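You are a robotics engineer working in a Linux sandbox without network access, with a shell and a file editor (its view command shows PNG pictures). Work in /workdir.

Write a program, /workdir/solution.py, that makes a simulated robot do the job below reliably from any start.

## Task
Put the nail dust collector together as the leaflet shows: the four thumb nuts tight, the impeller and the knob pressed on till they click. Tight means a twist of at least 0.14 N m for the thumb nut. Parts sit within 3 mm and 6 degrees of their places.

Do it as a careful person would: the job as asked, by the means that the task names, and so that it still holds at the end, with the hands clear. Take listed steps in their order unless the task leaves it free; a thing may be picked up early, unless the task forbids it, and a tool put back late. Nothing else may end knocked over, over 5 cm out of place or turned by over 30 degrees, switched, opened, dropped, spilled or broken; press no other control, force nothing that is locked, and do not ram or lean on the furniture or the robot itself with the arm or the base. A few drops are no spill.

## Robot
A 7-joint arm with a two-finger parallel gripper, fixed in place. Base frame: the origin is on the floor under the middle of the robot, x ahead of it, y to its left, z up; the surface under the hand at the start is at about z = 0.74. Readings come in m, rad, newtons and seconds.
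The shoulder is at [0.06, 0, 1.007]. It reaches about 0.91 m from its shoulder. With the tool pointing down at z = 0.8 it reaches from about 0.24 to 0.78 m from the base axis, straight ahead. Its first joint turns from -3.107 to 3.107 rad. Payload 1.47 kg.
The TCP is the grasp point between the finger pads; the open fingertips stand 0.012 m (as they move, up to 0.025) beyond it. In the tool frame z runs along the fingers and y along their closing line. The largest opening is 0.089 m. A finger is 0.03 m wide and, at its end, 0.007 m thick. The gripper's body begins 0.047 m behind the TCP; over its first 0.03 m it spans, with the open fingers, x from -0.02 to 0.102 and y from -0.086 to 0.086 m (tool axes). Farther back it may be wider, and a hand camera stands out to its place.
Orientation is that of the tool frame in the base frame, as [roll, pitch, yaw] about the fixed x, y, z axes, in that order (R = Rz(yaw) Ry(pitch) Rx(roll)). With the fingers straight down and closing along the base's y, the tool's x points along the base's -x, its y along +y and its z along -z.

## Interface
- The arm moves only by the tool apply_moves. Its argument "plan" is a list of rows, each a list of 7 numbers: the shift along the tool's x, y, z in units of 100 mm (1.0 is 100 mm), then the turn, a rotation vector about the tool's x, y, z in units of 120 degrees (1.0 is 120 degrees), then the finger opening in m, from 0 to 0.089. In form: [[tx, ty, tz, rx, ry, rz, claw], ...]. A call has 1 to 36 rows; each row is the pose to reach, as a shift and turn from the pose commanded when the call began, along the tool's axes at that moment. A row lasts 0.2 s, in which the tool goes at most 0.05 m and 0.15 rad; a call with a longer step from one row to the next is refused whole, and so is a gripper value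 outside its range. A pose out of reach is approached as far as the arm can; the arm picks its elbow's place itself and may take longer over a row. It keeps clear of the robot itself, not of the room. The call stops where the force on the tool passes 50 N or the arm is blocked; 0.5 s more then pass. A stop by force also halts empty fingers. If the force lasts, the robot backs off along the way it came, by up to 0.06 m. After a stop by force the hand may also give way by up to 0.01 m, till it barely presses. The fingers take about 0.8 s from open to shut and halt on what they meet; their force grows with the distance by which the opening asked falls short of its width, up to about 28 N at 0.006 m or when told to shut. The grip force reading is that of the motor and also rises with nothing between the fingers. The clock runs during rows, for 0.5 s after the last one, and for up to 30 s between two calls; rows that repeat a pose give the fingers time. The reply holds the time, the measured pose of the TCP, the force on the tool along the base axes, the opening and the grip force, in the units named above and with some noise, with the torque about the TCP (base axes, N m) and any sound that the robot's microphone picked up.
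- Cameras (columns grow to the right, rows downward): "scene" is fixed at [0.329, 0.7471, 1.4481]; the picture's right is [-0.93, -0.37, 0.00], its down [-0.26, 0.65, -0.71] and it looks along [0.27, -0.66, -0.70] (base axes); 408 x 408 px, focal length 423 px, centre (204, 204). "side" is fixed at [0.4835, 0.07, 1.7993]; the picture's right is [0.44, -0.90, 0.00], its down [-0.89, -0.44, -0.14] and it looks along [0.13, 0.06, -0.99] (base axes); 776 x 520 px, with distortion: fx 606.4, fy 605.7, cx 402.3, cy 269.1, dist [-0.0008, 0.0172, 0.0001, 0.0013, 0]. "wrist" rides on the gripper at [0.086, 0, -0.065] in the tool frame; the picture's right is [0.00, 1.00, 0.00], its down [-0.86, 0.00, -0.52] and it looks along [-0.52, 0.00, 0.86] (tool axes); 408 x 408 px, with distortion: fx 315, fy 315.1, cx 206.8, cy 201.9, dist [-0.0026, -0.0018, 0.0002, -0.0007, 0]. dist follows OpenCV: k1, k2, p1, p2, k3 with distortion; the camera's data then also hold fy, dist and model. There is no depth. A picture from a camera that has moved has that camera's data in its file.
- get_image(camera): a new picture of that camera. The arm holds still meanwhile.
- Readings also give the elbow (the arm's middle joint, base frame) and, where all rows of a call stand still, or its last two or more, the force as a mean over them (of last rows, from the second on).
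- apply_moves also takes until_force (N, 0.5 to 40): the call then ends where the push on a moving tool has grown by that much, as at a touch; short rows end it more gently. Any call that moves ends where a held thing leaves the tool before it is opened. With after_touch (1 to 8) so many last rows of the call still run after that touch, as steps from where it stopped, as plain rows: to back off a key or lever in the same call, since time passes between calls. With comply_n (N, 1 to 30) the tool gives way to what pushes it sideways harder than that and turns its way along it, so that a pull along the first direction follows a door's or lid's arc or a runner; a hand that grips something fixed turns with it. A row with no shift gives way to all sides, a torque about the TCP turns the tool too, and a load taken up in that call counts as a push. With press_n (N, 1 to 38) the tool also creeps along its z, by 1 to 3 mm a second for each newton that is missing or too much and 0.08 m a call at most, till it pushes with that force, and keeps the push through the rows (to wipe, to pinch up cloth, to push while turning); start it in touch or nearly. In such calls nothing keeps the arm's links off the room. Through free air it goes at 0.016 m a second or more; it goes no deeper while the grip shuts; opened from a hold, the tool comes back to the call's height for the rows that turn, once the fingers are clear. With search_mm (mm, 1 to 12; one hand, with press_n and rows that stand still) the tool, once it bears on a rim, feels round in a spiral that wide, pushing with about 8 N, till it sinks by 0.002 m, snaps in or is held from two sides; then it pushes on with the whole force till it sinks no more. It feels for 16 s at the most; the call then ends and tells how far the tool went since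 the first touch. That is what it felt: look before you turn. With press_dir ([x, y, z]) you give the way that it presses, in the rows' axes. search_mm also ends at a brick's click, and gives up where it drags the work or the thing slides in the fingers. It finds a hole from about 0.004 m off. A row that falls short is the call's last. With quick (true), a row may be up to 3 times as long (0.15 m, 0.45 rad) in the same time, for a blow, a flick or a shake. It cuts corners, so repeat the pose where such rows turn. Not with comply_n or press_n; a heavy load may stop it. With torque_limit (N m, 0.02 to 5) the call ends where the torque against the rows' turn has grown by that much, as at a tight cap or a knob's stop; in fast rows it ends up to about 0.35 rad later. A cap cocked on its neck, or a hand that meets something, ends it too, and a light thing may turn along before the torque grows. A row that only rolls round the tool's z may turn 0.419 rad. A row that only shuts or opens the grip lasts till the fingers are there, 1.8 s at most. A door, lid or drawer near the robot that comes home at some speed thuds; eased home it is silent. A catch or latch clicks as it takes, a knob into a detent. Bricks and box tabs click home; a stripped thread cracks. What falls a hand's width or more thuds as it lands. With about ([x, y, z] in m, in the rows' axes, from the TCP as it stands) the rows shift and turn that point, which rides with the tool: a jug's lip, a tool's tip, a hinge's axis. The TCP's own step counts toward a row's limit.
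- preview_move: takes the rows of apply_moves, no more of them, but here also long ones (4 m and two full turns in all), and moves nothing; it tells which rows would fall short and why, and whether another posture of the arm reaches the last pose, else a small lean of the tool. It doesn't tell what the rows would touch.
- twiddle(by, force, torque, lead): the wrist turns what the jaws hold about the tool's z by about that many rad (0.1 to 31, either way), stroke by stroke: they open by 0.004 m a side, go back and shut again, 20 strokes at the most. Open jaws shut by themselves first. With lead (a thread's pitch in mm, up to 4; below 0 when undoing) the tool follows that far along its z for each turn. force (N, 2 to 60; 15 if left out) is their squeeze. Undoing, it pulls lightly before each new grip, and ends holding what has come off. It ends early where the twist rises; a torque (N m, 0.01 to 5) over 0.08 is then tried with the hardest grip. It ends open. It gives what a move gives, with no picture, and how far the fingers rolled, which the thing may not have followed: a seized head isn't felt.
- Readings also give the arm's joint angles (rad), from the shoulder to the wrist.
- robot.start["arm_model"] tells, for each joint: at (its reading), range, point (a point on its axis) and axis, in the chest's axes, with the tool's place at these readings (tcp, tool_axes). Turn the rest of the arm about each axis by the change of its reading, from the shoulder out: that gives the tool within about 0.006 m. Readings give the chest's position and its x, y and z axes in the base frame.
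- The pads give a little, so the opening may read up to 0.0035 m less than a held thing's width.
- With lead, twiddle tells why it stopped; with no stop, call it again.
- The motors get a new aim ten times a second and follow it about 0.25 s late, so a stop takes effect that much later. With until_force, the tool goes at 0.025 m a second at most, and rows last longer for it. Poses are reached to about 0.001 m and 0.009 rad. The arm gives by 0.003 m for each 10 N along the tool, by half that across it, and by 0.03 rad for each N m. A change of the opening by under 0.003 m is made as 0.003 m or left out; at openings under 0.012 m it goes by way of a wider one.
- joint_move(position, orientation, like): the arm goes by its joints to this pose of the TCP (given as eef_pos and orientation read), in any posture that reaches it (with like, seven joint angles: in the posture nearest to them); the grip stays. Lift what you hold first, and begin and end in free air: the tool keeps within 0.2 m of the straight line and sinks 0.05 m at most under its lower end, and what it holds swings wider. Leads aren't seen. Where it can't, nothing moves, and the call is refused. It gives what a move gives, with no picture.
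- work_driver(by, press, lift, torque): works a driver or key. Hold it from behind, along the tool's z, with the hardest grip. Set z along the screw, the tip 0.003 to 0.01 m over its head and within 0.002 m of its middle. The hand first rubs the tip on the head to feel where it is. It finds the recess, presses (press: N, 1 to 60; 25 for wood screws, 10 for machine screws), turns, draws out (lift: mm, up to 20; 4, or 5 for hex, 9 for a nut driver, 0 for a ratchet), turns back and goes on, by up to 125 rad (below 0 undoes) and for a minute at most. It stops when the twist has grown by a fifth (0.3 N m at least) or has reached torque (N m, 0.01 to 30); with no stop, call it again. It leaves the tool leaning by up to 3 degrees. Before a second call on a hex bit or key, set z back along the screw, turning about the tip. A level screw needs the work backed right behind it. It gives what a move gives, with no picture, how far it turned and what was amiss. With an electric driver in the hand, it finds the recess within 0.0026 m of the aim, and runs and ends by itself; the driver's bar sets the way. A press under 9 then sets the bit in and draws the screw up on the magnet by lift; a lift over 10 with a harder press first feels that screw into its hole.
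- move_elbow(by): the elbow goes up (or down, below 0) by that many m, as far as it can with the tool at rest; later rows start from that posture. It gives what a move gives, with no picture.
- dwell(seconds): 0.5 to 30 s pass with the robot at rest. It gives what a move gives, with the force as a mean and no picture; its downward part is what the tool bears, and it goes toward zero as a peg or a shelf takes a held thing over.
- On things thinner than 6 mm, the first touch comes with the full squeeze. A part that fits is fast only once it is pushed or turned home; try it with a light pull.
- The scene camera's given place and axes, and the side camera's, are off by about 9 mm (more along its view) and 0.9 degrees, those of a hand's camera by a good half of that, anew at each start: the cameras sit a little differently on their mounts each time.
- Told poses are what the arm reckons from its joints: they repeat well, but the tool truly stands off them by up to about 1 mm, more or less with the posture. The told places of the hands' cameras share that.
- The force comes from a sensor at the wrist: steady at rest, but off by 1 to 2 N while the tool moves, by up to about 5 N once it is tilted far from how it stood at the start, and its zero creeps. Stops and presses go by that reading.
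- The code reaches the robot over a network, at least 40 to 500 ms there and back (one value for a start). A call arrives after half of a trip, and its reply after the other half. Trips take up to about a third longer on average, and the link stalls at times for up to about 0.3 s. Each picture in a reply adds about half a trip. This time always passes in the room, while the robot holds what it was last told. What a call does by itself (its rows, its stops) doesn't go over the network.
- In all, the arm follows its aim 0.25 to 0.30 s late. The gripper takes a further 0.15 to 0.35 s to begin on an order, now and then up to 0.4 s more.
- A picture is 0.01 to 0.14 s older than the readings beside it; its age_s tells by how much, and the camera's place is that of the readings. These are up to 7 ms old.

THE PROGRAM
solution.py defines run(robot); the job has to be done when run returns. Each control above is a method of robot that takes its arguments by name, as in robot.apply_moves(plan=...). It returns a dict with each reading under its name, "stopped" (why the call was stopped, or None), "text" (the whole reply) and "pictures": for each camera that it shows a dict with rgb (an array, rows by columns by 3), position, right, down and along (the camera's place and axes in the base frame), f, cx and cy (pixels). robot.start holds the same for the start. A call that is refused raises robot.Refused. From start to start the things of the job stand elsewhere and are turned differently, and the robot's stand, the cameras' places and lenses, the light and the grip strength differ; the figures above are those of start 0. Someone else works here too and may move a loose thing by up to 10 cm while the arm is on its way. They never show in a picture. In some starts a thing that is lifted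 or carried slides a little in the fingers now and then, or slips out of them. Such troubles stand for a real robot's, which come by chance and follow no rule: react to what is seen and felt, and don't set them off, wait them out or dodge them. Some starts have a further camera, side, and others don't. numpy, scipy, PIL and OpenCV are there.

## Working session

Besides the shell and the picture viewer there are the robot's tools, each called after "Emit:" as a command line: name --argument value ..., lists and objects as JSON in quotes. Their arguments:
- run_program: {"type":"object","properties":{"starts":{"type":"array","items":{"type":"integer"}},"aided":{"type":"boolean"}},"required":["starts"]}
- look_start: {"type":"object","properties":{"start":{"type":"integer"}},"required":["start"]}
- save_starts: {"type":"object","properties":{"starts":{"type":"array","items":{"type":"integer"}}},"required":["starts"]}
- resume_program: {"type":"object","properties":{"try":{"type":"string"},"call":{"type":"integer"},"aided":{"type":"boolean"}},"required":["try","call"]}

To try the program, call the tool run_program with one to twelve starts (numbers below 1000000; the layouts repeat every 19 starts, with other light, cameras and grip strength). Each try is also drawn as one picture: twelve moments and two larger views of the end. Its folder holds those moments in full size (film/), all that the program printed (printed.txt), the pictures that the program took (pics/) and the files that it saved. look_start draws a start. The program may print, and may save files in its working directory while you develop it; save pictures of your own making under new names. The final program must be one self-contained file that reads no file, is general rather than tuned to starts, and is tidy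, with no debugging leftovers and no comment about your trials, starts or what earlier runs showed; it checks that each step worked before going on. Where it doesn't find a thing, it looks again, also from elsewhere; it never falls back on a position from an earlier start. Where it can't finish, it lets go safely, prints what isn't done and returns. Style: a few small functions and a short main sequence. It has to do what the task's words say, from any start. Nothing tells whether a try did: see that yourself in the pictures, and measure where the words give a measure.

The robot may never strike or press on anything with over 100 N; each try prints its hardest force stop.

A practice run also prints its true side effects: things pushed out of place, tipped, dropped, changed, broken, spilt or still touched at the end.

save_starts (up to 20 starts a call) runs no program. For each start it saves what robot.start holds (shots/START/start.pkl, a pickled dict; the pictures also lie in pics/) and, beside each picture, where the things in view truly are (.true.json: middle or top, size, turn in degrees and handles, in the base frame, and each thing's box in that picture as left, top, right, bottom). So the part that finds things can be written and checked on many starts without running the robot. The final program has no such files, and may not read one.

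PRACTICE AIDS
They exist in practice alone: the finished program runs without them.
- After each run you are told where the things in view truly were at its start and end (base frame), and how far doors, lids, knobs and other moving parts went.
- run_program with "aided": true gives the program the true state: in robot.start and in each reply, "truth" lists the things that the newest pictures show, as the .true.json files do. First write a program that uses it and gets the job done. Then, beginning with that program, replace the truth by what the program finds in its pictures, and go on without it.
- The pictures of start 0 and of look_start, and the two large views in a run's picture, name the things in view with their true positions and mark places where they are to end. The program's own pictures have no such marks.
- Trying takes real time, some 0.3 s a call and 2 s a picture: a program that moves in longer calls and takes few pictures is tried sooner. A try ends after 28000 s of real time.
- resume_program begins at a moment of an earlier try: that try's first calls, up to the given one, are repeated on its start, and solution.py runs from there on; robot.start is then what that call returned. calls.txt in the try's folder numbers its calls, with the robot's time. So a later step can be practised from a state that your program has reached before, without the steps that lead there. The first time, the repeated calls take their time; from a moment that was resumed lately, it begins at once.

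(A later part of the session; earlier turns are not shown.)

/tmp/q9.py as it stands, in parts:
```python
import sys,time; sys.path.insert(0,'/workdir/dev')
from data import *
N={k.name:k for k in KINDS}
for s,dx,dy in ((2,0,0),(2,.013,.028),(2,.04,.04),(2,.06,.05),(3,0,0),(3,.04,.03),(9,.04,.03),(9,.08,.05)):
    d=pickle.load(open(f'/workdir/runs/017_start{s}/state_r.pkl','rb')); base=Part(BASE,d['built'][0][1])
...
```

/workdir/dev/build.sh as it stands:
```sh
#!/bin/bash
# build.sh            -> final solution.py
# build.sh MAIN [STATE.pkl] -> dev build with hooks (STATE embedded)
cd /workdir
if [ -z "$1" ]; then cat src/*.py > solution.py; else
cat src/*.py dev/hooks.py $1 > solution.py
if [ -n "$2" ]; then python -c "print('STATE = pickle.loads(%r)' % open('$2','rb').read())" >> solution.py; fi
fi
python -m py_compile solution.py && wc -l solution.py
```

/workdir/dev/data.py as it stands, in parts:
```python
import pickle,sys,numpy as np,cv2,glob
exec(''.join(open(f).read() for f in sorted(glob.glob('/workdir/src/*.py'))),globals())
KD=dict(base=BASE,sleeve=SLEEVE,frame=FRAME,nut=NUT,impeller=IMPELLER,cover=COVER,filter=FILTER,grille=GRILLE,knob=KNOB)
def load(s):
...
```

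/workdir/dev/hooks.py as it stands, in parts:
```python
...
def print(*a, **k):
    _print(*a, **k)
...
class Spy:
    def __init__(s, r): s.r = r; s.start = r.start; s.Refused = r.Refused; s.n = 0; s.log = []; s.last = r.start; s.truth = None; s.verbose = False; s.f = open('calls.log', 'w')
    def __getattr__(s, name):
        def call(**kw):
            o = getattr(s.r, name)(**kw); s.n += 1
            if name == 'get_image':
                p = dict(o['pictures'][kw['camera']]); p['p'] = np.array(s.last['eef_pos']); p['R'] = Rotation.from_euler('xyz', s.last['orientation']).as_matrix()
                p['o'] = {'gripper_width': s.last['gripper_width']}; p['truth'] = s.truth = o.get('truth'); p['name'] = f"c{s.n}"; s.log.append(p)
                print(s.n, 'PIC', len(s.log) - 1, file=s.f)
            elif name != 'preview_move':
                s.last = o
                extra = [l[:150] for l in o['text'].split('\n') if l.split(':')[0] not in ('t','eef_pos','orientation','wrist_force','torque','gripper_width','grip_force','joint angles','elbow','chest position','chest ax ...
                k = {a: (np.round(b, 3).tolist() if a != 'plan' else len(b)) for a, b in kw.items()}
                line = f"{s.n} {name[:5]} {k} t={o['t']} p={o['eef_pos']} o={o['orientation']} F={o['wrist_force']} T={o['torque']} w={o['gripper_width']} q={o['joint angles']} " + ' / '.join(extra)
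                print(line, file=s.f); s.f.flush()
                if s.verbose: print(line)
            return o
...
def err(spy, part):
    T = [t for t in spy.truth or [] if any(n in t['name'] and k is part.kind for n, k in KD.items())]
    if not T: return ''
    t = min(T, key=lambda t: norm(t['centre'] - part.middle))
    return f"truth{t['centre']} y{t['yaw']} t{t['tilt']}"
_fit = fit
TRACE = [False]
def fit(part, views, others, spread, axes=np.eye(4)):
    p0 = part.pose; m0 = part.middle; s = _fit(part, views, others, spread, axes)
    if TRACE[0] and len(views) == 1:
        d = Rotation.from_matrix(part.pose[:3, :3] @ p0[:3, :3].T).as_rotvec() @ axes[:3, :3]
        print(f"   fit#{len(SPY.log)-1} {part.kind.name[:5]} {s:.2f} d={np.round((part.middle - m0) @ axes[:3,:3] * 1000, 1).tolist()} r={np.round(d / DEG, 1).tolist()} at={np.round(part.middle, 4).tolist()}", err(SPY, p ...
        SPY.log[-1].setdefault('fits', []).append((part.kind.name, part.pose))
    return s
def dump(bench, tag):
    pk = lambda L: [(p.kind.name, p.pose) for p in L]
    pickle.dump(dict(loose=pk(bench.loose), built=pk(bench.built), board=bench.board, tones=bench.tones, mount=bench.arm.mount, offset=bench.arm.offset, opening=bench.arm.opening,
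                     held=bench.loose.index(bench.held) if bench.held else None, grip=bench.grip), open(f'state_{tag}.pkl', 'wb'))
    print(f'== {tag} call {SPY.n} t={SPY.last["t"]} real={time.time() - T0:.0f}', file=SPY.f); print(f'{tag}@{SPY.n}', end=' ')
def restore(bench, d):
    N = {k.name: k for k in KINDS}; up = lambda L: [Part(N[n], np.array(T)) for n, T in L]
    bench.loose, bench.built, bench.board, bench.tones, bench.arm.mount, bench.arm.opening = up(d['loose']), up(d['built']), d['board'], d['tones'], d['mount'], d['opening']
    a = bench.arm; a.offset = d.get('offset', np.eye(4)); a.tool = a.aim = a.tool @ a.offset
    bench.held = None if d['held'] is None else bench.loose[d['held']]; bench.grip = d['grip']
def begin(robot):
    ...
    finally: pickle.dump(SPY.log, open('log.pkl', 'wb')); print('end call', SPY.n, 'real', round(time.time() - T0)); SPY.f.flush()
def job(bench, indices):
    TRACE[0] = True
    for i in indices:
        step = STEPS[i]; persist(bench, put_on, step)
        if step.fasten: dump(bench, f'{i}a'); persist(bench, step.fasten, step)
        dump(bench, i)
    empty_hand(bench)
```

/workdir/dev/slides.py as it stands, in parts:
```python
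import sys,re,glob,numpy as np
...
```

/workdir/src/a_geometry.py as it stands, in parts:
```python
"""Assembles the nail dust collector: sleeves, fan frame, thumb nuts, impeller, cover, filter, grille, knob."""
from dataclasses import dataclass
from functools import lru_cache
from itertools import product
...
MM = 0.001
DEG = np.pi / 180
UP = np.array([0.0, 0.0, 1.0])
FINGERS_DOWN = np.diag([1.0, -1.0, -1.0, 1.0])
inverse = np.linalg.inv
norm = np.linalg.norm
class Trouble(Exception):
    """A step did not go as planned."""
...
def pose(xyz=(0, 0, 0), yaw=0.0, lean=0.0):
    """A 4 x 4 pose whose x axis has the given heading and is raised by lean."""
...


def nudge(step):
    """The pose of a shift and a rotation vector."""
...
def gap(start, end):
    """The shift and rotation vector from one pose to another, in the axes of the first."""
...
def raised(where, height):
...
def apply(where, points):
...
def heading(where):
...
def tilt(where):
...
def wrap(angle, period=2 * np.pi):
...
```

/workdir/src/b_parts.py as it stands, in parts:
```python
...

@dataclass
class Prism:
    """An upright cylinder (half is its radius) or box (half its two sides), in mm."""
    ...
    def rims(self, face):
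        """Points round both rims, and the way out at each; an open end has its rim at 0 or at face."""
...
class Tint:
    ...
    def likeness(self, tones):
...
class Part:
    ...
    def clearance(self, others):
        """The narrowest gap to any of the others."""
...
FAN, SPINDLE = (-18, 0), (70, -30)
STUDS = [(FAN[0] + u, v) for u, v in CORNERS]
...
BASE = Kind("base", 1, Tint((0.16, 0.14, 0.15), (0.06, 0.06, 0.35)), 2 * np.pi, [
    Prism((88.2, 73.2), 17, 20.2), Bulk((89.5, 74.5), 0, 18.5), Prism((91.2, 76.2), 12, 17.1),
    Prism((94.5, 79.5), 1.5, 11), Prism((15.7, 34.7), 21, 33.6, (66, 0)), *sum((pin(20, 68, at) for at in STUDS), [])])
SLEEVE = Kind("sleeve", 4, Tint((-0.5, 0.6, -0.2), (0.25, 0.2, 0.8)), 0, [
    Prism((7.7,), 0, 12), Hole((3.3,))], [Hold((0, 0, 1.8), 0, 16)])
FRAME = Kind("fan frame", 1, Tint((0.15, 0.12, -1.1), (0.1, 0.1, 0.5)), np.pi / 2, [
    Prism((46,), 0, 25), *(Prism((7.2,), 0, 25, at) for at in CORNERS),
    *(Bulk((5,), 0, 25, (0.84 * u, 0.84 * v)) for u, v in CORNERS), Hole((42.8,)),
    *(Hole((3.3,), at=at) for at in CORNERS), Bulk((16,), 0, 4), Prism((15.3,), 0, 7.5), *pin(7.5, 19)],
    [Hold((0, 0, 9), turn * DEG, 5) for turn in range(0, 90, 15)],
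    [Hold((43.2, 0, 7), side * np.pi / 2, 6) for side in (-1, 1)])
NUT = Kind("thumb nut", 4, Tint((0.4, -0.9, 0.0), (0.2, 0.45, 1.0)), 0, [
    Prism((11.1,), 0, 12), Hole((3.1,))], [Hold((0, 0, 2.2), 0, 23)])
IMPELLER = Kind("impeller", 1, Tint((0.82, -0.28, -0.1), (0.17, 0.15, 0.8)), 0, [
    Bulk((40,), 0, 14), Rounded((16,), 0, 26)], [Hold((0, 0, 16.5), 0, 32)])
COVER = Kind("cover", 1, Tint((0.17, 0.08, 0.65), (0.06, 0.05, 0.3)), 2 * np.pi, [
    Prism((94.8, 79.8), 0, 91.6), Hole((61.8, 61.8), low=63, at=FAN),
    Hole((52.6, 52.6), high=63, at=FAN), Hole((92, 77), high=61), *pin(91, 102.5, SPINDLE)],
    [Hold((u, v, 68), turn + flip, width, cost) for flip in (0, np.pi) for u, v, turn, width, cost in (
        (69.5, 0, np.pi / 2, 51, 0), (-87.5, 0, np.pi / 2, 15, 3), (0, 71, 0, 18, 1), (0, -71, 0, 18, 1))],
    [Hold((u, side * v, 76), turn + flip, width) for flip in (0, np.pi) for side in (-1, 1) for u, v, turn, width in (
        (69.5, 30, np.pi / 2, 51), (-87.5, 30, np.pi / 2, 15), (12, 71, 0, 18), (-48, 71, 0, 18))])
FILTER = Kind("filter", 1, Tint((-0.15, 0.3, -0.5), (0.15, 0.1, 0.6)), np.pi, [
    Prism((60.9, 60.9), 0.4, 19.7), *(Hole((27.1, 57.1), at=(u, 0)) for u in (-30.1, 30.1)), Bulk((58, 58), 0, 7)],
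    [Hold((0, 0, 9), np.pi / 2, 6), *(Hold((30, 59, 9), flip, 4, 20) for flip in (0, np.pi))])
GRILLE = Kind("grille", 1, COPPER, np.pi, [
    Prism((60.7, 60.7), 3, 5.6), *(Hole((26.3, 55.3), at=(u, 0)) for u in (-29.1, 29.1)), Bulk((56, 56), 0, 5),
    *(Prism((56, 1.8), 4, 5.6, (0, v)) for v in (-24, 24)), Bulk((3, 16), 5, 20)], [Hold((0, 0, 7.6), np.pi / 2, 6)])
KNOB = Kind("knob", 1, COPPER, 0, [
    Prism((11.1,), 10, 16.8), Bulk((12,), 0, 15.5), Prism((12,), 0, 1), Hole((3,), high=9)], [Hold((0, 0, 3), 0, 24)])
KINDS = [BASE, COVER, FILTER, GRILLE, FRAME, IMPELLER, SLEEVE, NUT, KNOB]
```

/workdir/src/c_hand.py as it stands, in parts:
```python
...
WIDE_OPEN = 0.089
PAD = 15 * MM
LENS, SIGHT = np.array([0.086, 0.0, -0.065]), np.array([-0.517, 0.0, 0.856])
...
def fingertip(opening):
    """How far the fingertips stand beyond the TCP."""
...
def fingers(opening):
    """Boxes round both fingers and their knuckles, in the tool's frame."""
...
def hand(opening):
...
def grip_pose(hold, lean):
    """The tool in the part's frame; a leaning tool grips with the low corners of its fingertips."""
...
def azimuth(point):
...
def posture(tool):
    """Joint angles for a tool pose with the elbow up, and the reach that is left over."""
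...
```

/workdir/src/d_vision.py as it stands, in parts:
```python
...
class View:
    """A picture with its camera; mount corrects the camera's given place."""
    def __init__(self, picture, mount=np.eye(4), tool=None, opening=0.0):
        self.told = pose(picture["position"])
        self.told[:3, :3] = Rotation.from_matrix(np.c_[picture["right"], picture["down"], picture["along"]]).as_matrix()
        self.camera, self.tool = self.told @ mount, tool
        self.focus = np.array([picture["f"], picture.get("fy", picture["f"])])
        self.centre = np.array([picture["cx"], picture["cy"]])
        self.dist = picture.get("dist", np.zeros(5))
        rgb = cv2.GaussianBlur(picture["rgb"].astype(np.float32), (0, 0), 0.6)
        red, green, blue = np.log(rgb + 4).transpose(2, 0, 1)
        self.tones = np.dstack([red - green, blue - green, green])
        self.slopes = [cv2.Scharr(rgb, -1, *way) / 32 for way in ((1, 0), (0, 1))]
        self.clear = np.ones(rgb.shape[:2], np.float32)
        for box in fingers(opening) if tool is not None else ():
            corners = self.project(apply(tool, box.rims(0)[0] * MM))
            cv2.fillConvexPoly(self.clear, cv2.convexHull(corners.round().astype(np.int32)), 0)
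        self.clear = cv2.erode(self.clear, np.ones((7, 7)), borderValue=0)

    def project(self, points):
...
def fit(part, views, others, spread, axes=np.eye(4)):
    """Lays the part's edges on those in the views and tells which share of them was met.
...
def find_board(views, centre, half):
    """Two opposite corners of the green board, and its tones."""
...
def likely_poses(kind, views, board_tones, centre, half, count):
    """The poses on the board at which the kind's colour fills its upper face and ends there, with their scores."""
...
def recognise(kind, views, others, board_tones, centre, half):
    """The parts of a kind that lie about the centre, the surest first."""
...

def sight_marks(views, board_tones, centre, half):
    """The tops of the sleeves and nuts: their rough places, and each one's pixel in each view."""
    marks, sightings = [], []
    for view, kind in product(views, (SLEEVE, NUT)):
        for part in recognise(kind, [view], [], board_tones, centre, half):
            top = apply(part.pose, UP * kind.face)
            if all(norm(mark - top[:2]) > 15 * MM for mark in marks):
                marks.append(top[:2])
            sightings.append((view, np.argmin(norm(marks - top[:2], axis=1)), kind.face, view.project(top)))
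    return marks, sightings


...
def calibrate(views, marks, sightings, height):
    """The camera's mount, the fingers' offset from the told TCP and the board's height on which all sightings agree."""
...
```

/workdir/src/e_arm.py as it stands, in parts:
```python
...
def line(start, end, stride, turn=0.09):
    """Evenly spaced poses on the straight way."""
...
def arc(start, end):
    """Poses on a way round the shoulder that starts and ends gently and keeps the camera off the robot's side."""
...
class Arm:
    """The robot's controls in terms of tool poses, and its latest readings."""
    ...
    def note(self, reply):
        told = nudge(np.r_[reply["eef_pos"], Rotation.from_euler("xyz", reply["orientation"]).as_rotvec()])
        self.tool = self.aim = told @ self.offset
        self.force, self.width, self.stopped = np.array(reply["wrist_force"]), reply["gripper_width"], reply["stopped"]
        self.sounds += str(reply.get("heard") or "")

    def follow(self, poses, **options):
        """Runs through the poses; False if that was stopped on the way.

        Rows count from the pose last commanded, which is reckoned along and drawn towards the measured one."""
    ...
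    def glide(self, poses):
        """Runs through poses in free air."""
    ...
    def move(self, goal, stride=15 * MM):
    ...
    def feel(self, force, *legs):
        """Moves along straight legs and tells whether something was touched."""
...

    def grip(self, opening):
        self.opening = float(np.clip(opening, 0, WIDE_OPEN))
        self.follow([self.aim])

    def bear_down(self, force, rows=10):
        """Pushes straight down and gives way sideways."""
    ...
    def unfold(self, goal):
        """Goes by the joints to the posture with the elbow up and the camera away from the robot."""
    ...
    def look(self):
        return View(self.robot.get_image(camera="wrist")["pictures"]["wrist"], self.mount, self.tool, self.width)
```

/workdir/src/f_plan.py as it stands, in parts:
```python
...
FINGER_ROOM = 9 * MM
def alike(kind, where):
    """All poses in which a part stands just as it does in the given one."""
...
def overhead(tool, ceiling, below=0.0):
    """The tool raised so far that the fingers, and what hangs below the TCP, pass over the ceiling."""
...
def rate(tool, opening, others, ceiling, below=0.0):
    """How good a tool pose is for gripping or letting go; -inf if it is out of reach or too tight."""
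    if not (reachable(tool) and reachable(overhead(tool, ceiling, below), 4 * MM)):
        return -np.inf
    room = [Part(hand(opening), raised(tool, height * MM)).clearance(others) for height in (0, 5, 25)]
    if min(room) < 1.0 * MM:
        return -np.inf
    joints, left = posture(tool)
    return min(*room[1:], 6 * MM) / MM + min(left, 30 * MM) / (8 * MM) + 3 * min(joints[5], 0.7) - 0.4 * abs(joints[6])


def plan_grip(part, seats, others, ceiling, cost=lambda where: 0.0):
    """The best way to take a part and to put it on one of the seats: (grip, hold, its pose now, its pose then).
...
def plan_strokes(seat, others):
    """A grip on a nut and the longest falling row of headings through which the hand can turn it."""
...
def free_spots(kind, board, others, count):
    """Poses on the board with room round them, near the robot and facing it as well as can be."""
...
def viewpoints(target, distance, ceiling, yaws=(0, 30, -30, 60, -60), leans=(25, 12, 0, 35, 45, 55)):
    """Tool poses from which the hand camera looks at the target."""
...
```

```bash
cd /workdir && cp -r src /tmp/src_018 && python - <<'E'
def edit(p, *pairs):
    p='/workdir/src/'+p; s=open(p).read()
    for a,b in pairs:
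        assert a in s, (p,a)
        s=s.replace(a,b)
    open(p,'w').write(s)

edit('a_geometry.py', ("from dataclasses import dataclass\n","from copy import copy\nfrom dataclasses import dataclass\n"))

edit('b_parts.py', ('''@dataclass
class Hold:''','''class Lying(Kind):
    """A small round part on its side, with its top towards x."""

    def __init__(self, upright, period):
        self.name, self.period, self.upright = upright.name, period, upright
        self.roll = pose((-upright.height / 2, 0, upright.radius), lean=-np.pi / 2)
        self.hull, self.edges = apply(self.roll, upright.hull), apply(self.roll, upright.edges)
        self.tangents, self.facing = upright.tangents @ self.roll[:3, :3].T, upright.facing
        self.height, self.radius = 2 * upright.radius, np.hypot(upright.radius, upright.height / 2)
        self.holds = self.handles = [Hold((0, 0, 1.8), turn * np.pi / 2, width) for turn, width in
                                     enumerate([upright.holds[0].width, upright.height / MM] * 2)]

    def distance(self, points):
        return self.upright.distance(apply(inverse(self.roll), points))


@dataclass
class Hold:'''),
('''SLEEVE, NUT, KNOB]
''','''SLEEVE, NUT, KNOB]
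LYING = {SLEEVE: Lying(SLEEVE, np.pi), NUT: Lying(NUT, np.pi), KNOB: Lying(KNOB, 2 * np.pi)}
'''),
('''    [Hold((u, side * v, 76), turn + flip, width) for flip in (0, np.pi) for side in (-1, 1) for u, v, turn, width in (
        (69.5, 30, np.pi / 2, 51), (-87.5, 30, np.pi / 2, 15), (12, 71, 0, 18), (-48, 71, 0, 18))])''',
'''    [Hold((u, side * v, 82), turn + flip, width) for flip in (0, np.pi) for side in (-1, 1) for u, v, turn, width in (
        (69.5, 45, np.pi / 2, 51), (-87.5, 45, np.pi / 2, 15), (27, 71, 0, 18), (-63, 71, 0, 18))])'''))

edit('d_vision.py', ('''        for box in fingers(opening) if tool is not None else ():
            corners = self.project(apply(tool, box.rims(0)[0] * MM))
            cv2.fillConvexPoly(self.clear, cv2.convexHull(corners.round().astype(np.int32)), 0)
        self.clear = cv2.erode(self.clear, np.ones((7, 7)), borderValue=0)
''','''        if tool is not None:
            self.clear = self.without([apply(tool, box.rims(0)[0] * MM) for box in fingers(opening)]).clear

    def without(self, hulls):
        """The view with these bodies blanked out."""
        view, clear = copy(self), self.clear.copy()
        for hull in hulls:
            cv2.fillConvexPoly(clear, cv2.convexHull(self.project(hull).round().astype(np.int32)), 0)
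        view.clear = cv2.erode(clear, np.ones((7, 7)), borderValue=0)
        return view
'''),
('''def sight_marks(''','''def recognise_fallen(kind, views, others, board_tones, place):
    """The part near a place as seen from two sides, at any height, standing or lying; None if there is none."""
    guesses = [guess for level in np.arange(-16, 105, 4) * MM for guess in
               likely_poses(kind, views, board_tones, place + level * UP, [kind.radius + 0.07] * 2, 1)]
    found = [(0.65, None)]
    for _, where in sorted(guesses, key=lambda guess: -guess[0])[:1 if kind in LYING else 4]:
        parts = [Part(kind, where)]
        if lying := LYING.get(kind):
            parts = [Part(kind, raised(where, kind.height / 3))]
            parts += [Part(lying, where @ pose(yaw=yaw)) for yaw in np.arange(0, lying.period - 0.01, 30 * DEG)]
        for part in parts:
            turns = (0, 0, 12) if part.kind is lying else (4, 4, 4) if kind.period else (0, 0, 0)
            found.append((fit(part, views, others, (2, 2, 3, *turns)), part))
    return max(found, key=lambda entry: entry[0])[1]


def sight_marks('''))

edit('e_arm.py', ('''    def grip(self, opening):
        self.opening = float(np.clip(opening, 0, WIDE_OPEN))
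        self.follow([self.aim])
''','''    def approach(self, *legs):
        """Moves along straight legs on which nothing should be in the way."""
        if self.feel(5, *legs) and norm(gap(self.tool, legs[-1][0])[:3]) > 1.5 * MM:
            raise Trouble("something is in the hand's way")

    def grip(self, opening):
        self.opening = float(np.clip(opening, 0, WIDE_OPEN))
        if not self.follow([self.aim]):
            self.follow([self.aim])
'''),
('''        self.force, self.width, self.stopped = np.array(reply["wrist_force"]), reply["gripper_width"], reply["stopped"]
        self.sounds += str(reply.get("heard") or "")
''','''        self.force, self.width, self.stopped = np.array(reply["wrist_force"]), reply["gripper_width"], reply["stopped"]
        self.listen(reply)

    def listen(self, reply):
        self.sounds += str(reply.get("heard") or "")
'''),
('''        return View(self.robot.get_image(camera="wrist")["pictures"]["wrist"], self.mount, self.tool, self.width)''',
'''        reply = self.robot.get_image(camera="wrist")
        self.listen(reply)
        return View(reply["pictures"]["wrist"], self.mount, self.tool, self.width)'''))

edit('f_plan.py', ("for height in (0, 5, 25)]","for height in (0.8, 5, 25)]"))
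E
cat > src/g_job.py <<'E'


# ---------------------------------------------------------------- the workplace

TABLE, TABLE_HALF = np.array([0.65, 0.15, 0.745]), (0.45, 0.75)
BOARD_HALF = (0.28, 0.5)


class Bench:
    """The arm, and what is known of the board and the parts on it."""

    def __init__(self, robot):
        self.arm = Arm(robot)
        self.loose, self.built = [], []
        self.held = self.grip = self.board = self.tones = None

    @property
    def centre(self):
        return self.board.mean(axis=0)

    def others(self, part=None):
        return [other for other in self.built + self.loose if other is not part]

    def member(self, kind):
        return next((part for part in self.built if part.kind is kind), None)

    def missing(self, kind):
        return kind.count - sum(part.kind.name == kind.name for part in self.others() + [self.held] if part)

    def ceiling(self):
        """The height above which the way is free, even if the cover has not been found."""
        top = max([self.centre[2] + 10 * MM] + [other.hull[:, 2].max() for other in self.others()])
        return top + self.missing(COVER) * COVER.height + 12 * MM

    def above(self, tool):
        return overhead(tool, self.ceiling(), self.grip[2, 3] if self.held else 0.0)

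    def travel(self, goal):
        """Goes up, over everything and carefully down to the goal."""
        start, end = self.above(self.arm.aim), self.above(goal)
        self.arm.glide(line(self.arm.aim, start, 15 * MM) + arc(start, end))
        if end[2, 3] > goal[2, 3] + MM:
            self.arm.approach((goal, 5 * MM))

    def view_from(self, tool):
        self.arm.opening = WIDE_OPEN
        self.travel(tool)
        return self.arm.look()

    def view_of(self, target, distance, **choices):
        """A picture of the target, as a list that is empty where the arm can't look at it."""
        return [self.view_from(tool) for tool in list(viewpoints(target, distance, self.ceiling(), **choices))[:1]]

    def overview(self, yaws=(0, 30, -30), shift=0.0):
        return [view for side in (-0.26, 0.0, 0.28)
                for view in self.view_of(self.centre + (shift, side, 0), 0.44, yaws=yaws)]


def get_ready(bench):
    """Finds the board, measures how the hand camera sits and finds the parts."""
    arm = bench.arm
    arm.mount = arm.offset = np.eye(4)
    bench.board, _ = find_board([View(picture) for name, picture in arm.robot.start["pictures"].items()
                                 if name != "wrist"], TABLE, TABLE_HALF)
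    arm.unfold(pose((0.45, 0.15, max(1.0, arm.tool[2, 3])), azimuth((0.45, 0.15))) @ FINGERS_DOWN)
    views = bench.overview()
    bench.board, bench.tones = find_board(views, bench.centre, BOARD_HALF)
    middle = np.r_[np.median(sight_marks(views, bench.tones, bench.centre, BOARD_HALF)[0], axis=0), bench.centre[2]]
    for yaw in (130, 60, -60, -130):
        views += bench.view_of(middle, 0.29, yaws=[yaw, 0.8 * yaw], leans=(10, 0, 20, 30))
    marks, sightings = sight_marks(views, bench.tones, bench.centre, BOARD_HALF)
    arm.mount, arm.offset, bench.board[:, 2] = calibrate(views, marks, sightings, bench.centre[2])
    arm.tool = arm.aim = arm.tool @ arm.offset
    if find_assembly(bench, views):
        for kind in KINDS[1:]:
            bench.loose += recognise(kind, views, bench.others(), bench.tones, bench.centre, BOARD_HALF)[:kind.count]
    if any(map(bench.missing, KINDS)):
        take_stock(bench)


def take_stock(bench):
    """Checks where the assembly and the loose parts are, and searches from more sides while something is missing."""
    for yaws, shift in (((0, 30, -30), 0.0), ((50, 30, 0), -0.13), ((-50, -30, 0), 0.1)):
        views = bench.overview(yaws, shift)
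        if not find_assembly(bench, views):
            continue
        if not shift:
            bench.loose = [part for part in bench.loose if fit(part, views, bench.built, (1, 1, 0.3, 0, 0, 0.5)) > 0.65]
        for kind in filter(bench.missing, KINDS):
            search(bench, kind, views)
        if not any(map(bench.missing, KINDS)):
            return
    if not bench.built:
        raise Trouble("the base was not found")


def unexplained(bench, kind, views):
    """The views without the known parts that have much the same colour as this kind."""
    names = [other.name for other in KINDS if kind.tint.likeness(np.float32(other.tint.middle)) > 0.1]
    return [view.without([part.hull for part in bench.others() if part.kind.name in names]) for view in views]


def search(bench, kind, views):
    """Goes to the patches of the kind's colour that no known part accounts for."""
    patches = [patch for view in unexplained(bench, kind, views)
               for patch in likely_poses(kind, [view], bench.tones, bench.centre, TABLE_HALF, kind.count)]
    visited = []
    for _, where in sorted(patches, key=lambda patch: -patch[0]):
        place = where[:3, 3]
        if bench.missing(kind) and len(visited) < kind.count + 2 and all(norm(place - old) > 0.02 for old in visited):
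            visited.append(place)
            inspect(bench, kind, place)


def inspect(bench, kind, place):
    """Looks at a place from two sides and notes a part of this kind if it lies there."""
    tools = list(viewpoints(place, 0.2 + kind.radius, bench.ceiling()))
    if tools:
        pair = min(product(tools, repeat=2), key=lambda pair: (pair[0][:3, :3] @ SIGHT) @ (pair[1][:3, :3] @ SIGHT))
        views = unexplained(bench, kind, [bench.view_from(tool) for tool in pair])
        if part := recognise_fallen(kind, views, bench.others(), bench.tones, np.r_[place[:2], bench.centre[2]]):
            bench.loose.append(part)


def find_assembly(bench, views):
    """Finds the base, or the cover once that is on it."""
    anchor = bench.member(COVER) or bench.member(BASE)
    if anchor and track(bench, anchor, views, 3) > 0.55:
        return True
    kind, level = (anchor.kind, anchor.pose[2, 3]) if anchor else (BASE, bench.centre[2])
    for part in recognise(kind, views, [], bench.tones, np.r_[bench.centre[:2], level], BOARD_HALF)[:1]:
        found = pose(np.r_[part.pose[:2, 3], level], heading(part.pose))
        if anchor:
            shift_assembly(bench, found @ inverse(anchor.pose))
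        else:
            bench.built = [Part(BASE, found)]
        return True
    return False


def shift_assembly(bench, motion):
    for part in bench.built:
        part.pose = motion @ part.pose


def track(bench, member, views, doubt=1.0):
    """Measures a part of the assembly and moves the rest along with it; tells how well it was seen."""
    seen = Part(member.kind, member.pose)
    hiding = bench.others(member) + ([bench.held] if bench.held else [])
    share = fit(seen, views, hiding, np.multiply((1, 1, 0.3, 0, 0, 0.4), doubt))
    if share > 0.4:
        shift_assembly(bench, seen.pose @ inverse(member.pose))
    return share
E
cat > src/h_handle.py <<'E'


# ---------------------------------------------------------------- handling a part

def pick_up(bench, part, grip, hold):
    """Looks at the part from above, grips it and checks that it is between the fingers."""
    arm, turns = bench.arm, 1 if part.kind.period else 0
    view = bench.view_from(bench.above(part.pose @ grip))
    bench.loose.remove(part)
    if fit(part, [view], bench.others(), (2, 2, 0.3, 0.5 * turns, 0.5 * turns, turns)) < 0.5:
        raise Trouble(f"the {part.kind.name} is not where it was")
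    goal, depth = part.pose @ grip, part.kind.height - hold.place[2] * MM
    arm.grip(hold.width * MM + FINGER_ROOM)
    arm.approach((raised(goal, depth + 8 * MM), 5 * MM), (goal, 3 * MM))
    placed = grip @ nudge(gap(goal, arm.tool) * (1, 0, 1, 0, 1, 0))
    arm.grip(0)
    if abs(arm.width - hold.width * MM) > 3.5 * MM:
        raise Trouble(f"the {part.kind.name} was not gripped")
    bench.held, bench.grip = part, placed


def check_grip(bench, view):
    """Measures how the held part sits in the fingers; a slide is believed only if the picture clearly shows it."""
    arm, kind = bench.arm, bench.held.kind
    turns, found, best = 1 if kind.period else 0, None, 0.5
    for slide, play in ((0.4, 0.4), (5, 0.4 + turns), (5, 0.4 + 4 * turns)):
        part = Part(kind, arm.tool @ inverse(bench.grip))
        spread = (play, 0.3 + turns * play / 4, slide, *np.multiply((0.8, 1.6, 1.6), turns * play))
        if (share := fit(part, [view], bench.others(), spread, pose(yaw=heading(arm.tool)))) > best:
            found, best = part, share + 0.15 - 0.08 * turns
    if not found:
        raise Trouble(f"the {kind.name} has shifted in the fingers")
    bench.held.pose, bench.grip = found.pose, inverse(found.pose) @ arm.tool


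def let_go(bench):
    """Opens the fingers a little, draws them off upwards and returns the part."""
    arm, part = bench.arm, bench.held
    part.pose, bench.held = arm.tool @ inverse(bench.grip), None
    arm.grip(arm.width + FINGER_ROOM)
    arm.move(raised(arm.aim, 35 * MM), 6 * MM)
    return part


def set_down(bench, spot):
    """Puts the held part on the board."""
    goal = spot @ bench.grip
    bench.travel(raised(goal, 25 * MM))
    bench.arm.feel(4, (raised(goal, -8 * MM), 1.5 * MM))
    part = let_go(bench)
    part.pose = spot
    bench.loose.append(part)


def best_spot(bench, kind, grip, opening):
    """The free spot on the board at which the hand can best let go of a part."""
    others = bench.others()
    spots = [where for spot in free_spots(kind, bench.board, others, 12) for where in alike(kind, spot)]
    if not spots:
        raise Trouble(f"there is no room to put the {kind.name} down")
    return max(spots, key=lambda spot: rate(spot @ grip, opening, others, bench.ceiling(), grip[2, 3]))


def empty_hand(bench):
    """Puts a held part on a free spot, and takes the fingers up from whatever they are at."""
    arm, part = bench.arm, bench.held
    arm.follow([arm.aim] * 3)
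    if part and arm.width > 2 * MM:
        set_down(bench, best_spot(bench, part.kind, bench.grip, arm.width + FINGER_ROOM))
    bench.held = None
    if arm.opening == 0 and arm.width > 2 * MM:
        arm.grip(arm.width + FINGER_ROOM)
    arm.follow(line(arm.aim, bench.above(arm.aim), 6 * MM))


def fetch(bench, kind, seat):
    """Takes a part so that it can go on its seat, by way of a free spot if need be; returns its pose there."""
    for _ in range(5):
        candidates = sorted((part for part in bench.loose if part.kind.name == kind.name),
                            key=lambda part: (part.kind is kind, norm(part.middle - seat[:3, 3])))
        if not candidates:
            raise Trouble(f"no {kind.name} was found")
        if candidates[0].kind is not kind:
            stand_up(bench, candidates[0])
            continue
        for part in candidates:
            if plan := plan_grip(part, [seat], bench.others(part), bench.ceiling()):
                grip, hold, part.pose, goal = plan
                pick_up(bench, part, grip, hold)
                return goal
        rearrange(bench, part, heading(seat))
    raise Trouble(f"the {kind.name} could not be taken in a fitting grip")


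def stand_up(bench, part):
    """Takes a round part that lies on its side and tips it on to its foot at a free spot."""
    upright = part.kind.upright
    hold = Hold((9, 0, 2), 0, upright.holds[0].width)
    grip, opening = grip_pose(hold, 0), hold.width * MM + FINGER_ROOM
    tipped = pose((upright.radius, 0, 0), lean=-35 * DEG) @ pose((-upright.radius, 0, 0)) @ inverse(part.kind.roll)

    def merit(where):
        return rate(where @ grip, opening, bench.others(part), bench.ceiling())

    part.pose = max(alike(part.kind, part.pose), key=merit)
    if merit(part.pose) == -np.inf:
        return rearrange(bench, part, 0.0)
    pick_up(bench, part, grip, hold)
    spot = best_spot(bench, upright, tipped @ grip, opening)
    set_down(bench, spot @ tipped)
    part.kind, part.pose = upright, spot


def rearrange(bench, part, yaw):
    """Moves a part to a free spot nearer the robot, turned as far as may be to the given heading."""
    def cost(where):
        return 12 * abs(wrap(heading(where) - yaw, part.kind.period or 0.01))

    others = bench.others(part)
    spots = free_spots(part.kind, bench.board, others, 3)
    plan = plan_grip(part, spots, others, bench.ceiling(), cost) if spots else None
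    if part.kind is COVER and (not plan or tilt(plan[0]) > 42 * DEG):
        return drag(bench, part)
    if not plan:
        raise Trouble(f"the {part.kind.name} is out of reach")
    grip, hold, part.pose, spot = plan
    pick_up(bench, part, grip, hold)
    set_down(bench, spot)


def drag(bench, part):
    """Slides a part that is too far off to be lifted some way towards the robot."""
    others = bench.others(part)
    plan = plan_grip(part, [], others, bench.ceiling())
    if not plan:
        raise Trouble(f"the {part.kind.name} is out of reach")
    grip, hold, part.pose, _ = plan
    shifts = [pose(-length * pose(yaw=azimuth(part.middle) + turn * DEG)[:3, 0])
              for length in (0.09, 0.05) for turn in (0, -20, 20, -40, 40)]
    shift = max(shifts, key=lambda shift: min(Part(part.kind, shift @ part.pose).clearance(others), 8 * MM))
    pick_up(bench, part, grip, hold)
    bench.arm.feel(8, (shift @ bench.arm.aim, 5 * MM))
    bench.loose.append(let_go(bench))
E
cat > src/i_steps.py <<'E'


# ---------------------------------------------------------------- the steps of the leaflet

THREAD = 6
TWIST = 0.2
PROBES = [(0, 0, 0)] + [(ring * 0.8 * MM * np.cos(angle), ring * 0.8 * MM * np.sin(angle), 0) for ring in (1, 2, 3)
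                        for angle in np.linspace(0, 2 * np.pi, 6 * ring, endpoint=False)]


def insert(bench, step, goal):
    """Brings the held part down on its seat, feeling for the way in."""
    arm, carrier, entry = bench.arm, bench.member(step.carrier), step.entry * MM
    goal = inverse(carrier.pose) @ goal

    def take_aim(need=0.0):
        view = arm.look()
        check_grip(bench, view)
        if track(bench, carrier, [view]) < need:
            raise Trouble(f"the {carrier.kind.name} is not where it was")
        return carrier.pose @ goal @ bench.grip

    bench.travel(bench.above(carrier.pose @ goal @ bench.grip))
    seated = take_aim()
    for count in (1, 7, 19, 37):
        arm.approach((raised(seated, arm.aim[2, 3] - seated[2, 3]), 3 * MM), (raised(seated, entry + 10 * MM), 5 * MM))
        seated = take_aim(0.3)
        if any(lower(bench, pose(offset) @ seated, entry) for offset in PROBES[:count]):
            return
        seated = take_aim()
        if arm.tool[2, 3] < seated[2, 3] + 2.5 * MM:
            return
        arm.move(raised(arm.aim, seated[2, 3] + entry + 10 * MM - arm.aim[2, 3]), 4 * MM)
    raise Trouble(f"the {step.kind.name} does not go on")


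def lower(bench, seated, entry):
    """Lowers the held part, slowly where it may be caught; tells whether it came to rest on its seat."""
    arm = bench.arm

    def height():
        return arm.tool[2, 3] - seated[2, 3]

    arm.feel(3, (raised(arm.aim, max(entry + 1.5 * MM - height(), 0)), 2 * MM), (raised(seated, entry + 1.5 * MM), 3 * MM),
             (raised(seated, entry - 4.5 * MM), 0.75 * MM), (raised(seated, min(2 * MM, entry - 4.5 * MM)), 3 * MM),
             (raised(seated, -4 * MM), 0.75 * MM))
    for force in (5, 8):
        if 1.5 * MM < height() < entry - 2.5 * MM:
            arm.feel(force, (raised(seated, -4 * MM), 1.5 * MM))
    if arm.width < 2 * MM:
        raise Trouble(f"the {bench.held.kind.name} has slipped out")
    return height() < 2.5 * MM


def check_seat(bench, step, part, sunk=0):
    """Makes sure by a picture that the part sits where it belongs."""
    turns, view = 1 if part.kind.period else 0, bench.arm.look()
    track(bench, bench.member(step.carrier), [view])
    share = fit(part, [view], bench.others(), (0.7, 0.7, 1.5, turns, turns, turns))
    off = gap(raised(step.place(bench), -sunk * MM), part.pose)
    if share < 0.5 or norm(off[:3]) > 2.5 * MM or tilt(part.pose) > 2 * DEG:
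        raise Trouble(f"the {part.kind.name} does not sit right")


def already_on(bench, step):
    """The step's part if it has got on to its seat in an earlier attempt, else None."""
    seat = step.place(bench)
    if bench.missing(step.kind):
        inspect(bench, step.kind, seat[:3, 3])
    for part in bench.loose:
        off = gap(seat, part.pose)
        if part.kind is step.kind and norm(off[:2]) < 3 * MM and -(THREAD + 3) * MM < off[2] < 2.5 * MM:
            if tilt(part.pose) < 2 * DEG and abs(wrap(off[5], part.kind.period or 0.01)) < 3 * DEG:
                bench.loose.remove(part)
                return part
    return None


def carry_out(bench, step):
    """Fetches the step's part, puts it on its seat and fastens it."""
    if not (part := already_on(bench, step)):
        goal = fetch(bench, step.kind, step.place(bench))
        bench.arm.sounds = ""
        insert(bench, step, goal)
        part = let_go(bench)
        check_seat(bench, step, part)
    if step.fasten:
        step.fasten(bench, step, part)
    bench.built.append(part)


def tighten(bench, step, nut):
    """Screws the nut down, stroke by stroke, till it has twice stood a firm twist."""
    arm, seat = bench.arm, raised(step.place(bench), -THREAD * MM)
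    grip, first, last = plan_strokes(seat, bench.others())
    axis, room = seat[:3, 3], NUT.holds[0].width * MM + FINGER_ROOM

    def at(yaw):
        return pose(axis + UP * (yaw - last) * 0.2 * MM, yaw) @ grip

    def sweep(start, end):
        return [at(yaw) for yaw in np.linspace(start, end, int(abs(end - start) / 0.135) + 2)[1:]]

    arm.opening = room
    bench.travel(at(first))
    firm = 0
    for _ in range(int(60 / (first - last)) + 3):
        arm.opening, slack = 0.0, arm.force
        firm = 0 if arm.follow([arm.aim] + sweep(first, last), torque_limit=TWIST) else firm + 1
        axis = axis + (arm.force - slack) * (1, 1, 0) * 0.04 * MM
        if firm == 2 or arm.width < 18 * MM:
            break
        arm.opening = room
        arm.glide([arm.aim] + sweep(first - abs(wrap(heading(arm.aim) - first)), first))
    arm.grip(room)
    arm.move(raised(arm.aim, 35 * MM), 6 * MM)
    if firm < 2:
        raise Trouble("the thumb nut does not get tight")
    nut.pose = seat
    check_seat(bench, step, nut, THREAD)


def press_home(bench, step, part):
    """Pushes on the part's top with shut fingers, harder and harder till it clicks."""
    arm, top = bench.arm, apply(step.place(bench), UP * part.kind.height)
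    tools = [pose(top, azimuth(top) + yaw * DEG, lean) @ FINGERS_DOWN @ pose((PAD * (lean > 0), 0, -fingertip(0)))
             for lean in LEANS for yaw in (0, 30, -30)]
    tool = max(tools, key=lambda tool: rate(tool, 0, bench.others(), bench.ceiling()) - tilt(tool) / (5 * DEG))
    if "snap" not in arm.sounds:
        arm.grip(0)
        bench.travel(raised(tool, 8 * MM))
        if not arm.feel(3, (raised(tool, -4 * MM), MM)):
            raise Trouble(f"the {part.kind.name} was not met")
        for force in (12, 25, 38):
            if "snap" not in arm.sounds:
                arm.bear_down(force)
        for _ in range(10):
            if "snap" in arm.sounds or not arm.follow([raised(arm.aim, -0.7 * MM)]):
                break
        arm.follow(line(arm.aim, raised(arm.aim, 45 * MM), 4 * MM))
    if "snap" not in arm.sounds:
        raise Trouble(f"the {part.kind.name} does not click")


@dataclass
class Step:
    """A part, the part that carries it, its seat on that and how far above it the two first meet (mm)."""
    kind: Kind
    carrier: Kind
    seat: tuple
    entry: float
    fasten: object = None

    def place(self, bench):
        return bench.member(self.carrier).pose @ pose(np.multiply(self.seat, MM))


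STEPS = [*(Step(SLEEVE, BASE, (*at, 20), 48) for at in STUDS),
         Step(FRAME, BASE, (*FAN, 32), 36),
         *(Step(NUT, BASE, (*at, 57 + THREAD), 5, tighten) for at in STUDS),
         Step(IMPELLER, FRAME, (0, 0, 9.5), 9.5, press_home),
         Step(COVER, BASE, (0, 0, 12), 8),
         Step(FILTER, COVER, (*FAN, 64), 28),
         Step(GRILLE, COVER, (*FAN, 84), 8),
         Step(KNOB, COVER, (*SPINDLE, 93), 10, press_home)]


# ---------------------------------------------------------------- the job

ATTEMPTS = 6


def persist(bench, action, *details):
    """Does something, and again from a fresh look at the board as long as it goes wrong; tells whether it worked."""
    for attempt in range(ATTEMPTS):
        try:
            if attempt and bench.built:
                empty_hand(bench)
                take_stock(bench)
            action(bench, *details)
            return True
        except (Trouble, bench.arm.robot.Refused) as trouble:
            print(f"Setback: {trouble}.")
    return False


def withdraw(bench):
    """Lets go safely and takes the hand well clear of the work."""
    if bench.built:
        empty_hand(bench)
        bench.view_of(bench.member(BASE).middle, 0.4)


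def run(robot):
    bench, left = Bench(robot), list(STEPS)
    if persist(bench, get_ready):
        while left and persist(bench, carry_out, left[0]):
            left.pop(0)
    persist(bench, withdraw)
    print("Not done: " + ", ".join(step.kind.name for step in left) if left else "The dust collector is put together.")
E
sed -i 's/^ATTEMPTS = 6$/ATTEMPTS = 6/' src/i_steps.py; dev/build.sh && python /tmp/q9.py
```

```text
1271 solution.py
2 r=0.897 yaw=-90 (Hold(place=(69.5, -45, 82), turn=1.5707963267948966, width=51, cost=0.0), 46)
2 r=0.925 yaw=-90 (Hold(place=(69.5, -45, 82), turn=1.5707963267948966, width=51, cost=0.0), 53)
2 r=0.953 yaw=-90 None
2 r=0.975 yaw=-90 None
3 r=0.861 yaw=180 (Hold(place=(27, 71, 82), turn=3.141592653589793, width=18, cost=0.0), 39)
3 r=0.911 yaw=180 (Hold(place=(27, 71, 82), turn=3.141592653589793, width=18, cost=0.0), 53)
9 r=0.892 yaw=83 (Hold(place=(-87.5, 45, 82), turn=4.71238898038469, width=15, cost=0.0), 39)
9 r=0.936 yaw=83 (Hold(place=(-87.5, 45, 82), turn=4.71238898038469, width=15, cost=0.0), 53)
```

```bash
cd /workdir && python - <<'E'
p='/workdir/src/g_job.py'; s=open(p).read()
s=s.replace('''    arm = bench.arm
    arm.mount = arm.offset = np.eye(4)
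''','''    arm, bench.loose, bench.built = bench.arm, [], []
    arm.mount = arm.offset = np.eye(4)
''')
open(p,'w').write(s)
p='/workdir/dev/hooks.py'; s=open(p).read()
s=s.replace("""            o = getattr(s.r, name)(**kw); s.n += 1
""","""            if time.time() - T0 > CAP[0]: raise RuntimeError('time cap')
            if name == 'apply_moves' and s.drop is not None and len(kw['plan']) > 8 and kw['plan'][0][6] == 0 and 'until_force' not in kw:
                rows = [list(r) for r in kw['plan']]; k = max(3, int(len(rows) * s.drop)); s.drop = None
                rows = (rows + [rows[-1]] * 4)[:k + 4]; rows = [r[:6] + [0.0 if i < k - 1 else min(.089, s.last['gripper_width'] + .02)] for i, r in enumerate(rows)]
                s.r.apply_moves(plan=rows); o = dict(s.r.apply_moves(plan=[[0] * 7])); o['stopped'] = 'DEV DROP'; s.n += 2
            else: o = getattr(s.r, name)(**kw); s.n += 1
""").replace("s.verbose = False;","s.verbose = False; s.drop = None;")
s=s.replace("line = f\"{s.n} {name[:5]}","extra = [e for e in extra if not e.startswith('stops so far')]\n                line = f\"{s.n} {name[:5]}")
s=s.replace("k is part.kind for n, k","k.name == part.kind.name for n, k").replace("TRACE = [False]","TRACE = [False]; CAP = [1e9]")
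s=s.replace("pk = lambda L: [(p.kind.name, p.pose) for p in L]","pk = lambda L: [(p.kind.name + '_L' * isinstance(p.kind, Lying), p.pose) for p in L]")
s=s.replace("held=bench.loose.index(bench.held) if bench.held else None","held=pk([bench.held]) if bench.held else None")
s=s.replace("N = {k.name: k for k in KINDS}; up","N = {k.name: k for k in KINDS} | {k.name + '_L': k for k in LYING.values()}; up")
s=s.replace("bench.held = None if d['held'] is None else bench.loose[d['held']]","bench.held = None if d['held'] is None else up(d['held'])[0]")
s=s.replace("append((part.kind.name, part.pose))","append((part.kind.name + '_L' * isinstance(part.kind, Lying), part.pose))")
s=s[:s.index("def job(")]+'''_rf = recognise_fallen
def recognise_fallen(kind, views, others, tones, place):
    t = time.time(); part = _rf(kind, views, others, tones, place)
    SPY.log[-1]['inspect'] = dict(kind=kind.name, others=[(p.kind.name + '_L' * isinstance(p.kind, Lying), p.pose) for p in others], place=place, built=None)
    print(f"   inspect#{len(SPY.log)-1} {kind.name} at {np.round(place, 3).tolist()} ->", part and f"{type(part.kind).__name__} {np.round(part.middle, 4).tolist()} y{heading(part.pose)/DEG:.0f} t{tilt(part.pose)/DEG:.0f} {err(SPY, part)}", f"{time.time()-t:.0f}s", file=SPY.f)
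    return part
def start_number(robot_start):
    x = robot_start['pictures']['scene']['position']
    return min(CAMS, key=lambda k: norm(np.subtract(CAMS[k], x)))
def job(bench, indices, drops={}, fasten=True):
    TRACE[0] = True
    for i in indices:
        step = STEPS[i]; SPY.drop = drops.get(i)
        if not fasten and step.kind is NUT: step = Step(NUT, BASE, step.seat, 5)
        if not persist(bench, carry_out, step): print('FAILED', i); break
        dump(bench, i)
    persist(bench, withdraw)
'''
import pickle,glob
C={int(f.split('/')[-2]):[round(float(x),4) for x in pickle.load(open(f,'rb'))['pictures']['scene']['position']] for f in glob.glob('/workdir/shots/*/start.pkl')}
s+=f"CAMS = {dict(sorted(C.items()))}\n"
open(p,'w').write(s); print(sorted(C))
E
cat > dev/m7.py <<'E'
def dev_main(bench):
    global ATTEMPTS
    n = start_number(SPY.start); ATTEMPTS = 4
    persist(bench, get_ready); dump(bench, 'r')
    if n in (12, 2, 9, 0, 10, 14):
        CAP[0] = 8000; job(bench, range(14))
    else:
        CAP[0] = 5000; rng = np.random.default_rng(n)
        job(bench, range(10), {i: float(rng.choice([0.55, 0.7, 0.85, 1.0])) for i in (0, 1, 2, 3, 4, 5, 6, 9)}, False)
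E
dev/build.sh dev/m7.py
cat > /tmp/s1.py <<'E'
import sys,time; sys.path.insert(0,'/workdir/dev')
from data import *
N={k.name:k for k in KINDS}
class A: pass
d=pickle.load(open('/workdir/runs/018_start12/state_r.pkl','rb'))
b=Bench.__new__(Bench); b.loose=[Part(N[n],T) for n,T in d['loose']]; b.built=[Part(N[n],T) for n,T in d['built']]; b.board=d['board']; b.tones=d['tones']; b.held=None
for up in (SLEEVE,NUT):
    ly=LYING[up]; hold=Hold((9,0,2),0,up.holds[0].width); grip=grip_pose(hold,0)
    tipped = pose((up.radius, 0, 0), lean=-35 * DEG) @ pose((-up.radius, 0, 0)) @ inverse(ly.roll)
    t=time.time(); spot=best_spot(b,up,tipped@grip,.025); tool=spot@tipped@grip
    print(np.round(spot[:3,3],3),round(heading(spot)/DEG),round(tilt(tool)/DEG),np.round(posture(tool)[0],2),rate(tool,.025,b.others(),b.ceiling()),time.time()-t)
    print(Part(ly,spot@tipped).hull[:,2].min()-spot[2,3],Part(hand(.016),tool).hull[:,2].min()-spot[2,3])
    for yaw in (0,90,170):
        st=pose((.55,.1,.748),yaw*DEG)@grip; ps=arc(b.above(st),b.above(tool)); print(yaw,len(ps),min(posture(p)[0][5] for p in ps).round(2),max(abs(posture(p)[0][4]) for p in ps).round(2),max(abs(posture(p)[0][6]) for p in ps).round(2))
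for pl in ((.45,.1,.748),(.6,.1,.748),(.8,.36,.77)):
    pl=np.array(pl); tools=list(viewpoints(pl,.208,b.ceiling())); pair = min(product(tools, repeat=2), key=lambda pair: (pair[0][:3, :3] @ SIGHT) @ (pair[1][:3, :3] @ SIGHT))
    print(len(tools),[(round(tilt(t)/DEG),round(wrap(heading(t)-azimuth(pl))/DEG),norm(apply(t,LENS)-pl).round(3)) for t in pair],np.arccos((pair[0][:3, :3] @ SIGHT) @ (pair[1][:3, :3] @ SIGHT))/DEG)
E
python /tmp/s1.py
```

```text
[0, 1, 2, 3, 4, 5, 6, 7, 8, 9, 10, 11, 12, 13, 14, 15, 16, 17, 18]
1365 solution.py
[ 0.64  -0.042  0.748] 90 55 [-0.39  0.94  0.    1.38  0.87  1.41 -2.38] 10.896267323891268 0.9044756889343262
0.0 0.001147152872702062
0 30 0.51 0.91 2.25
90 13 0.91 0.85 2.25
170 28 0.92 0.85 2.76
[0.54  0.433 0.748] 0 55 [ 0.89  0.7   0.    1.83 -1.71  0.7   2.38] 10.89865893624467 0.8304777145385742
0.0 0.0010897952290669366
0 21 0.4 1.49 2.09
90 30 0.14 1.55 2.33
170 45 0.19 1.68 3.04
22 [(0, 60, np.float64(0.236)), (55, 60, np.float64(0.266))] 54.99899702043495
26 [(0, -30, np.float64(0.236)), (55, -30, np.float64(0.266))] 54.998997020434956
8 [(25, 0, np.float64(0.219)), (55, -30, np.float64(0.245))] 29.327176433866054
```

```bash
cd /workdir
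dev/build.sh dev/m7.py
```

```text
1365 solution.py
```

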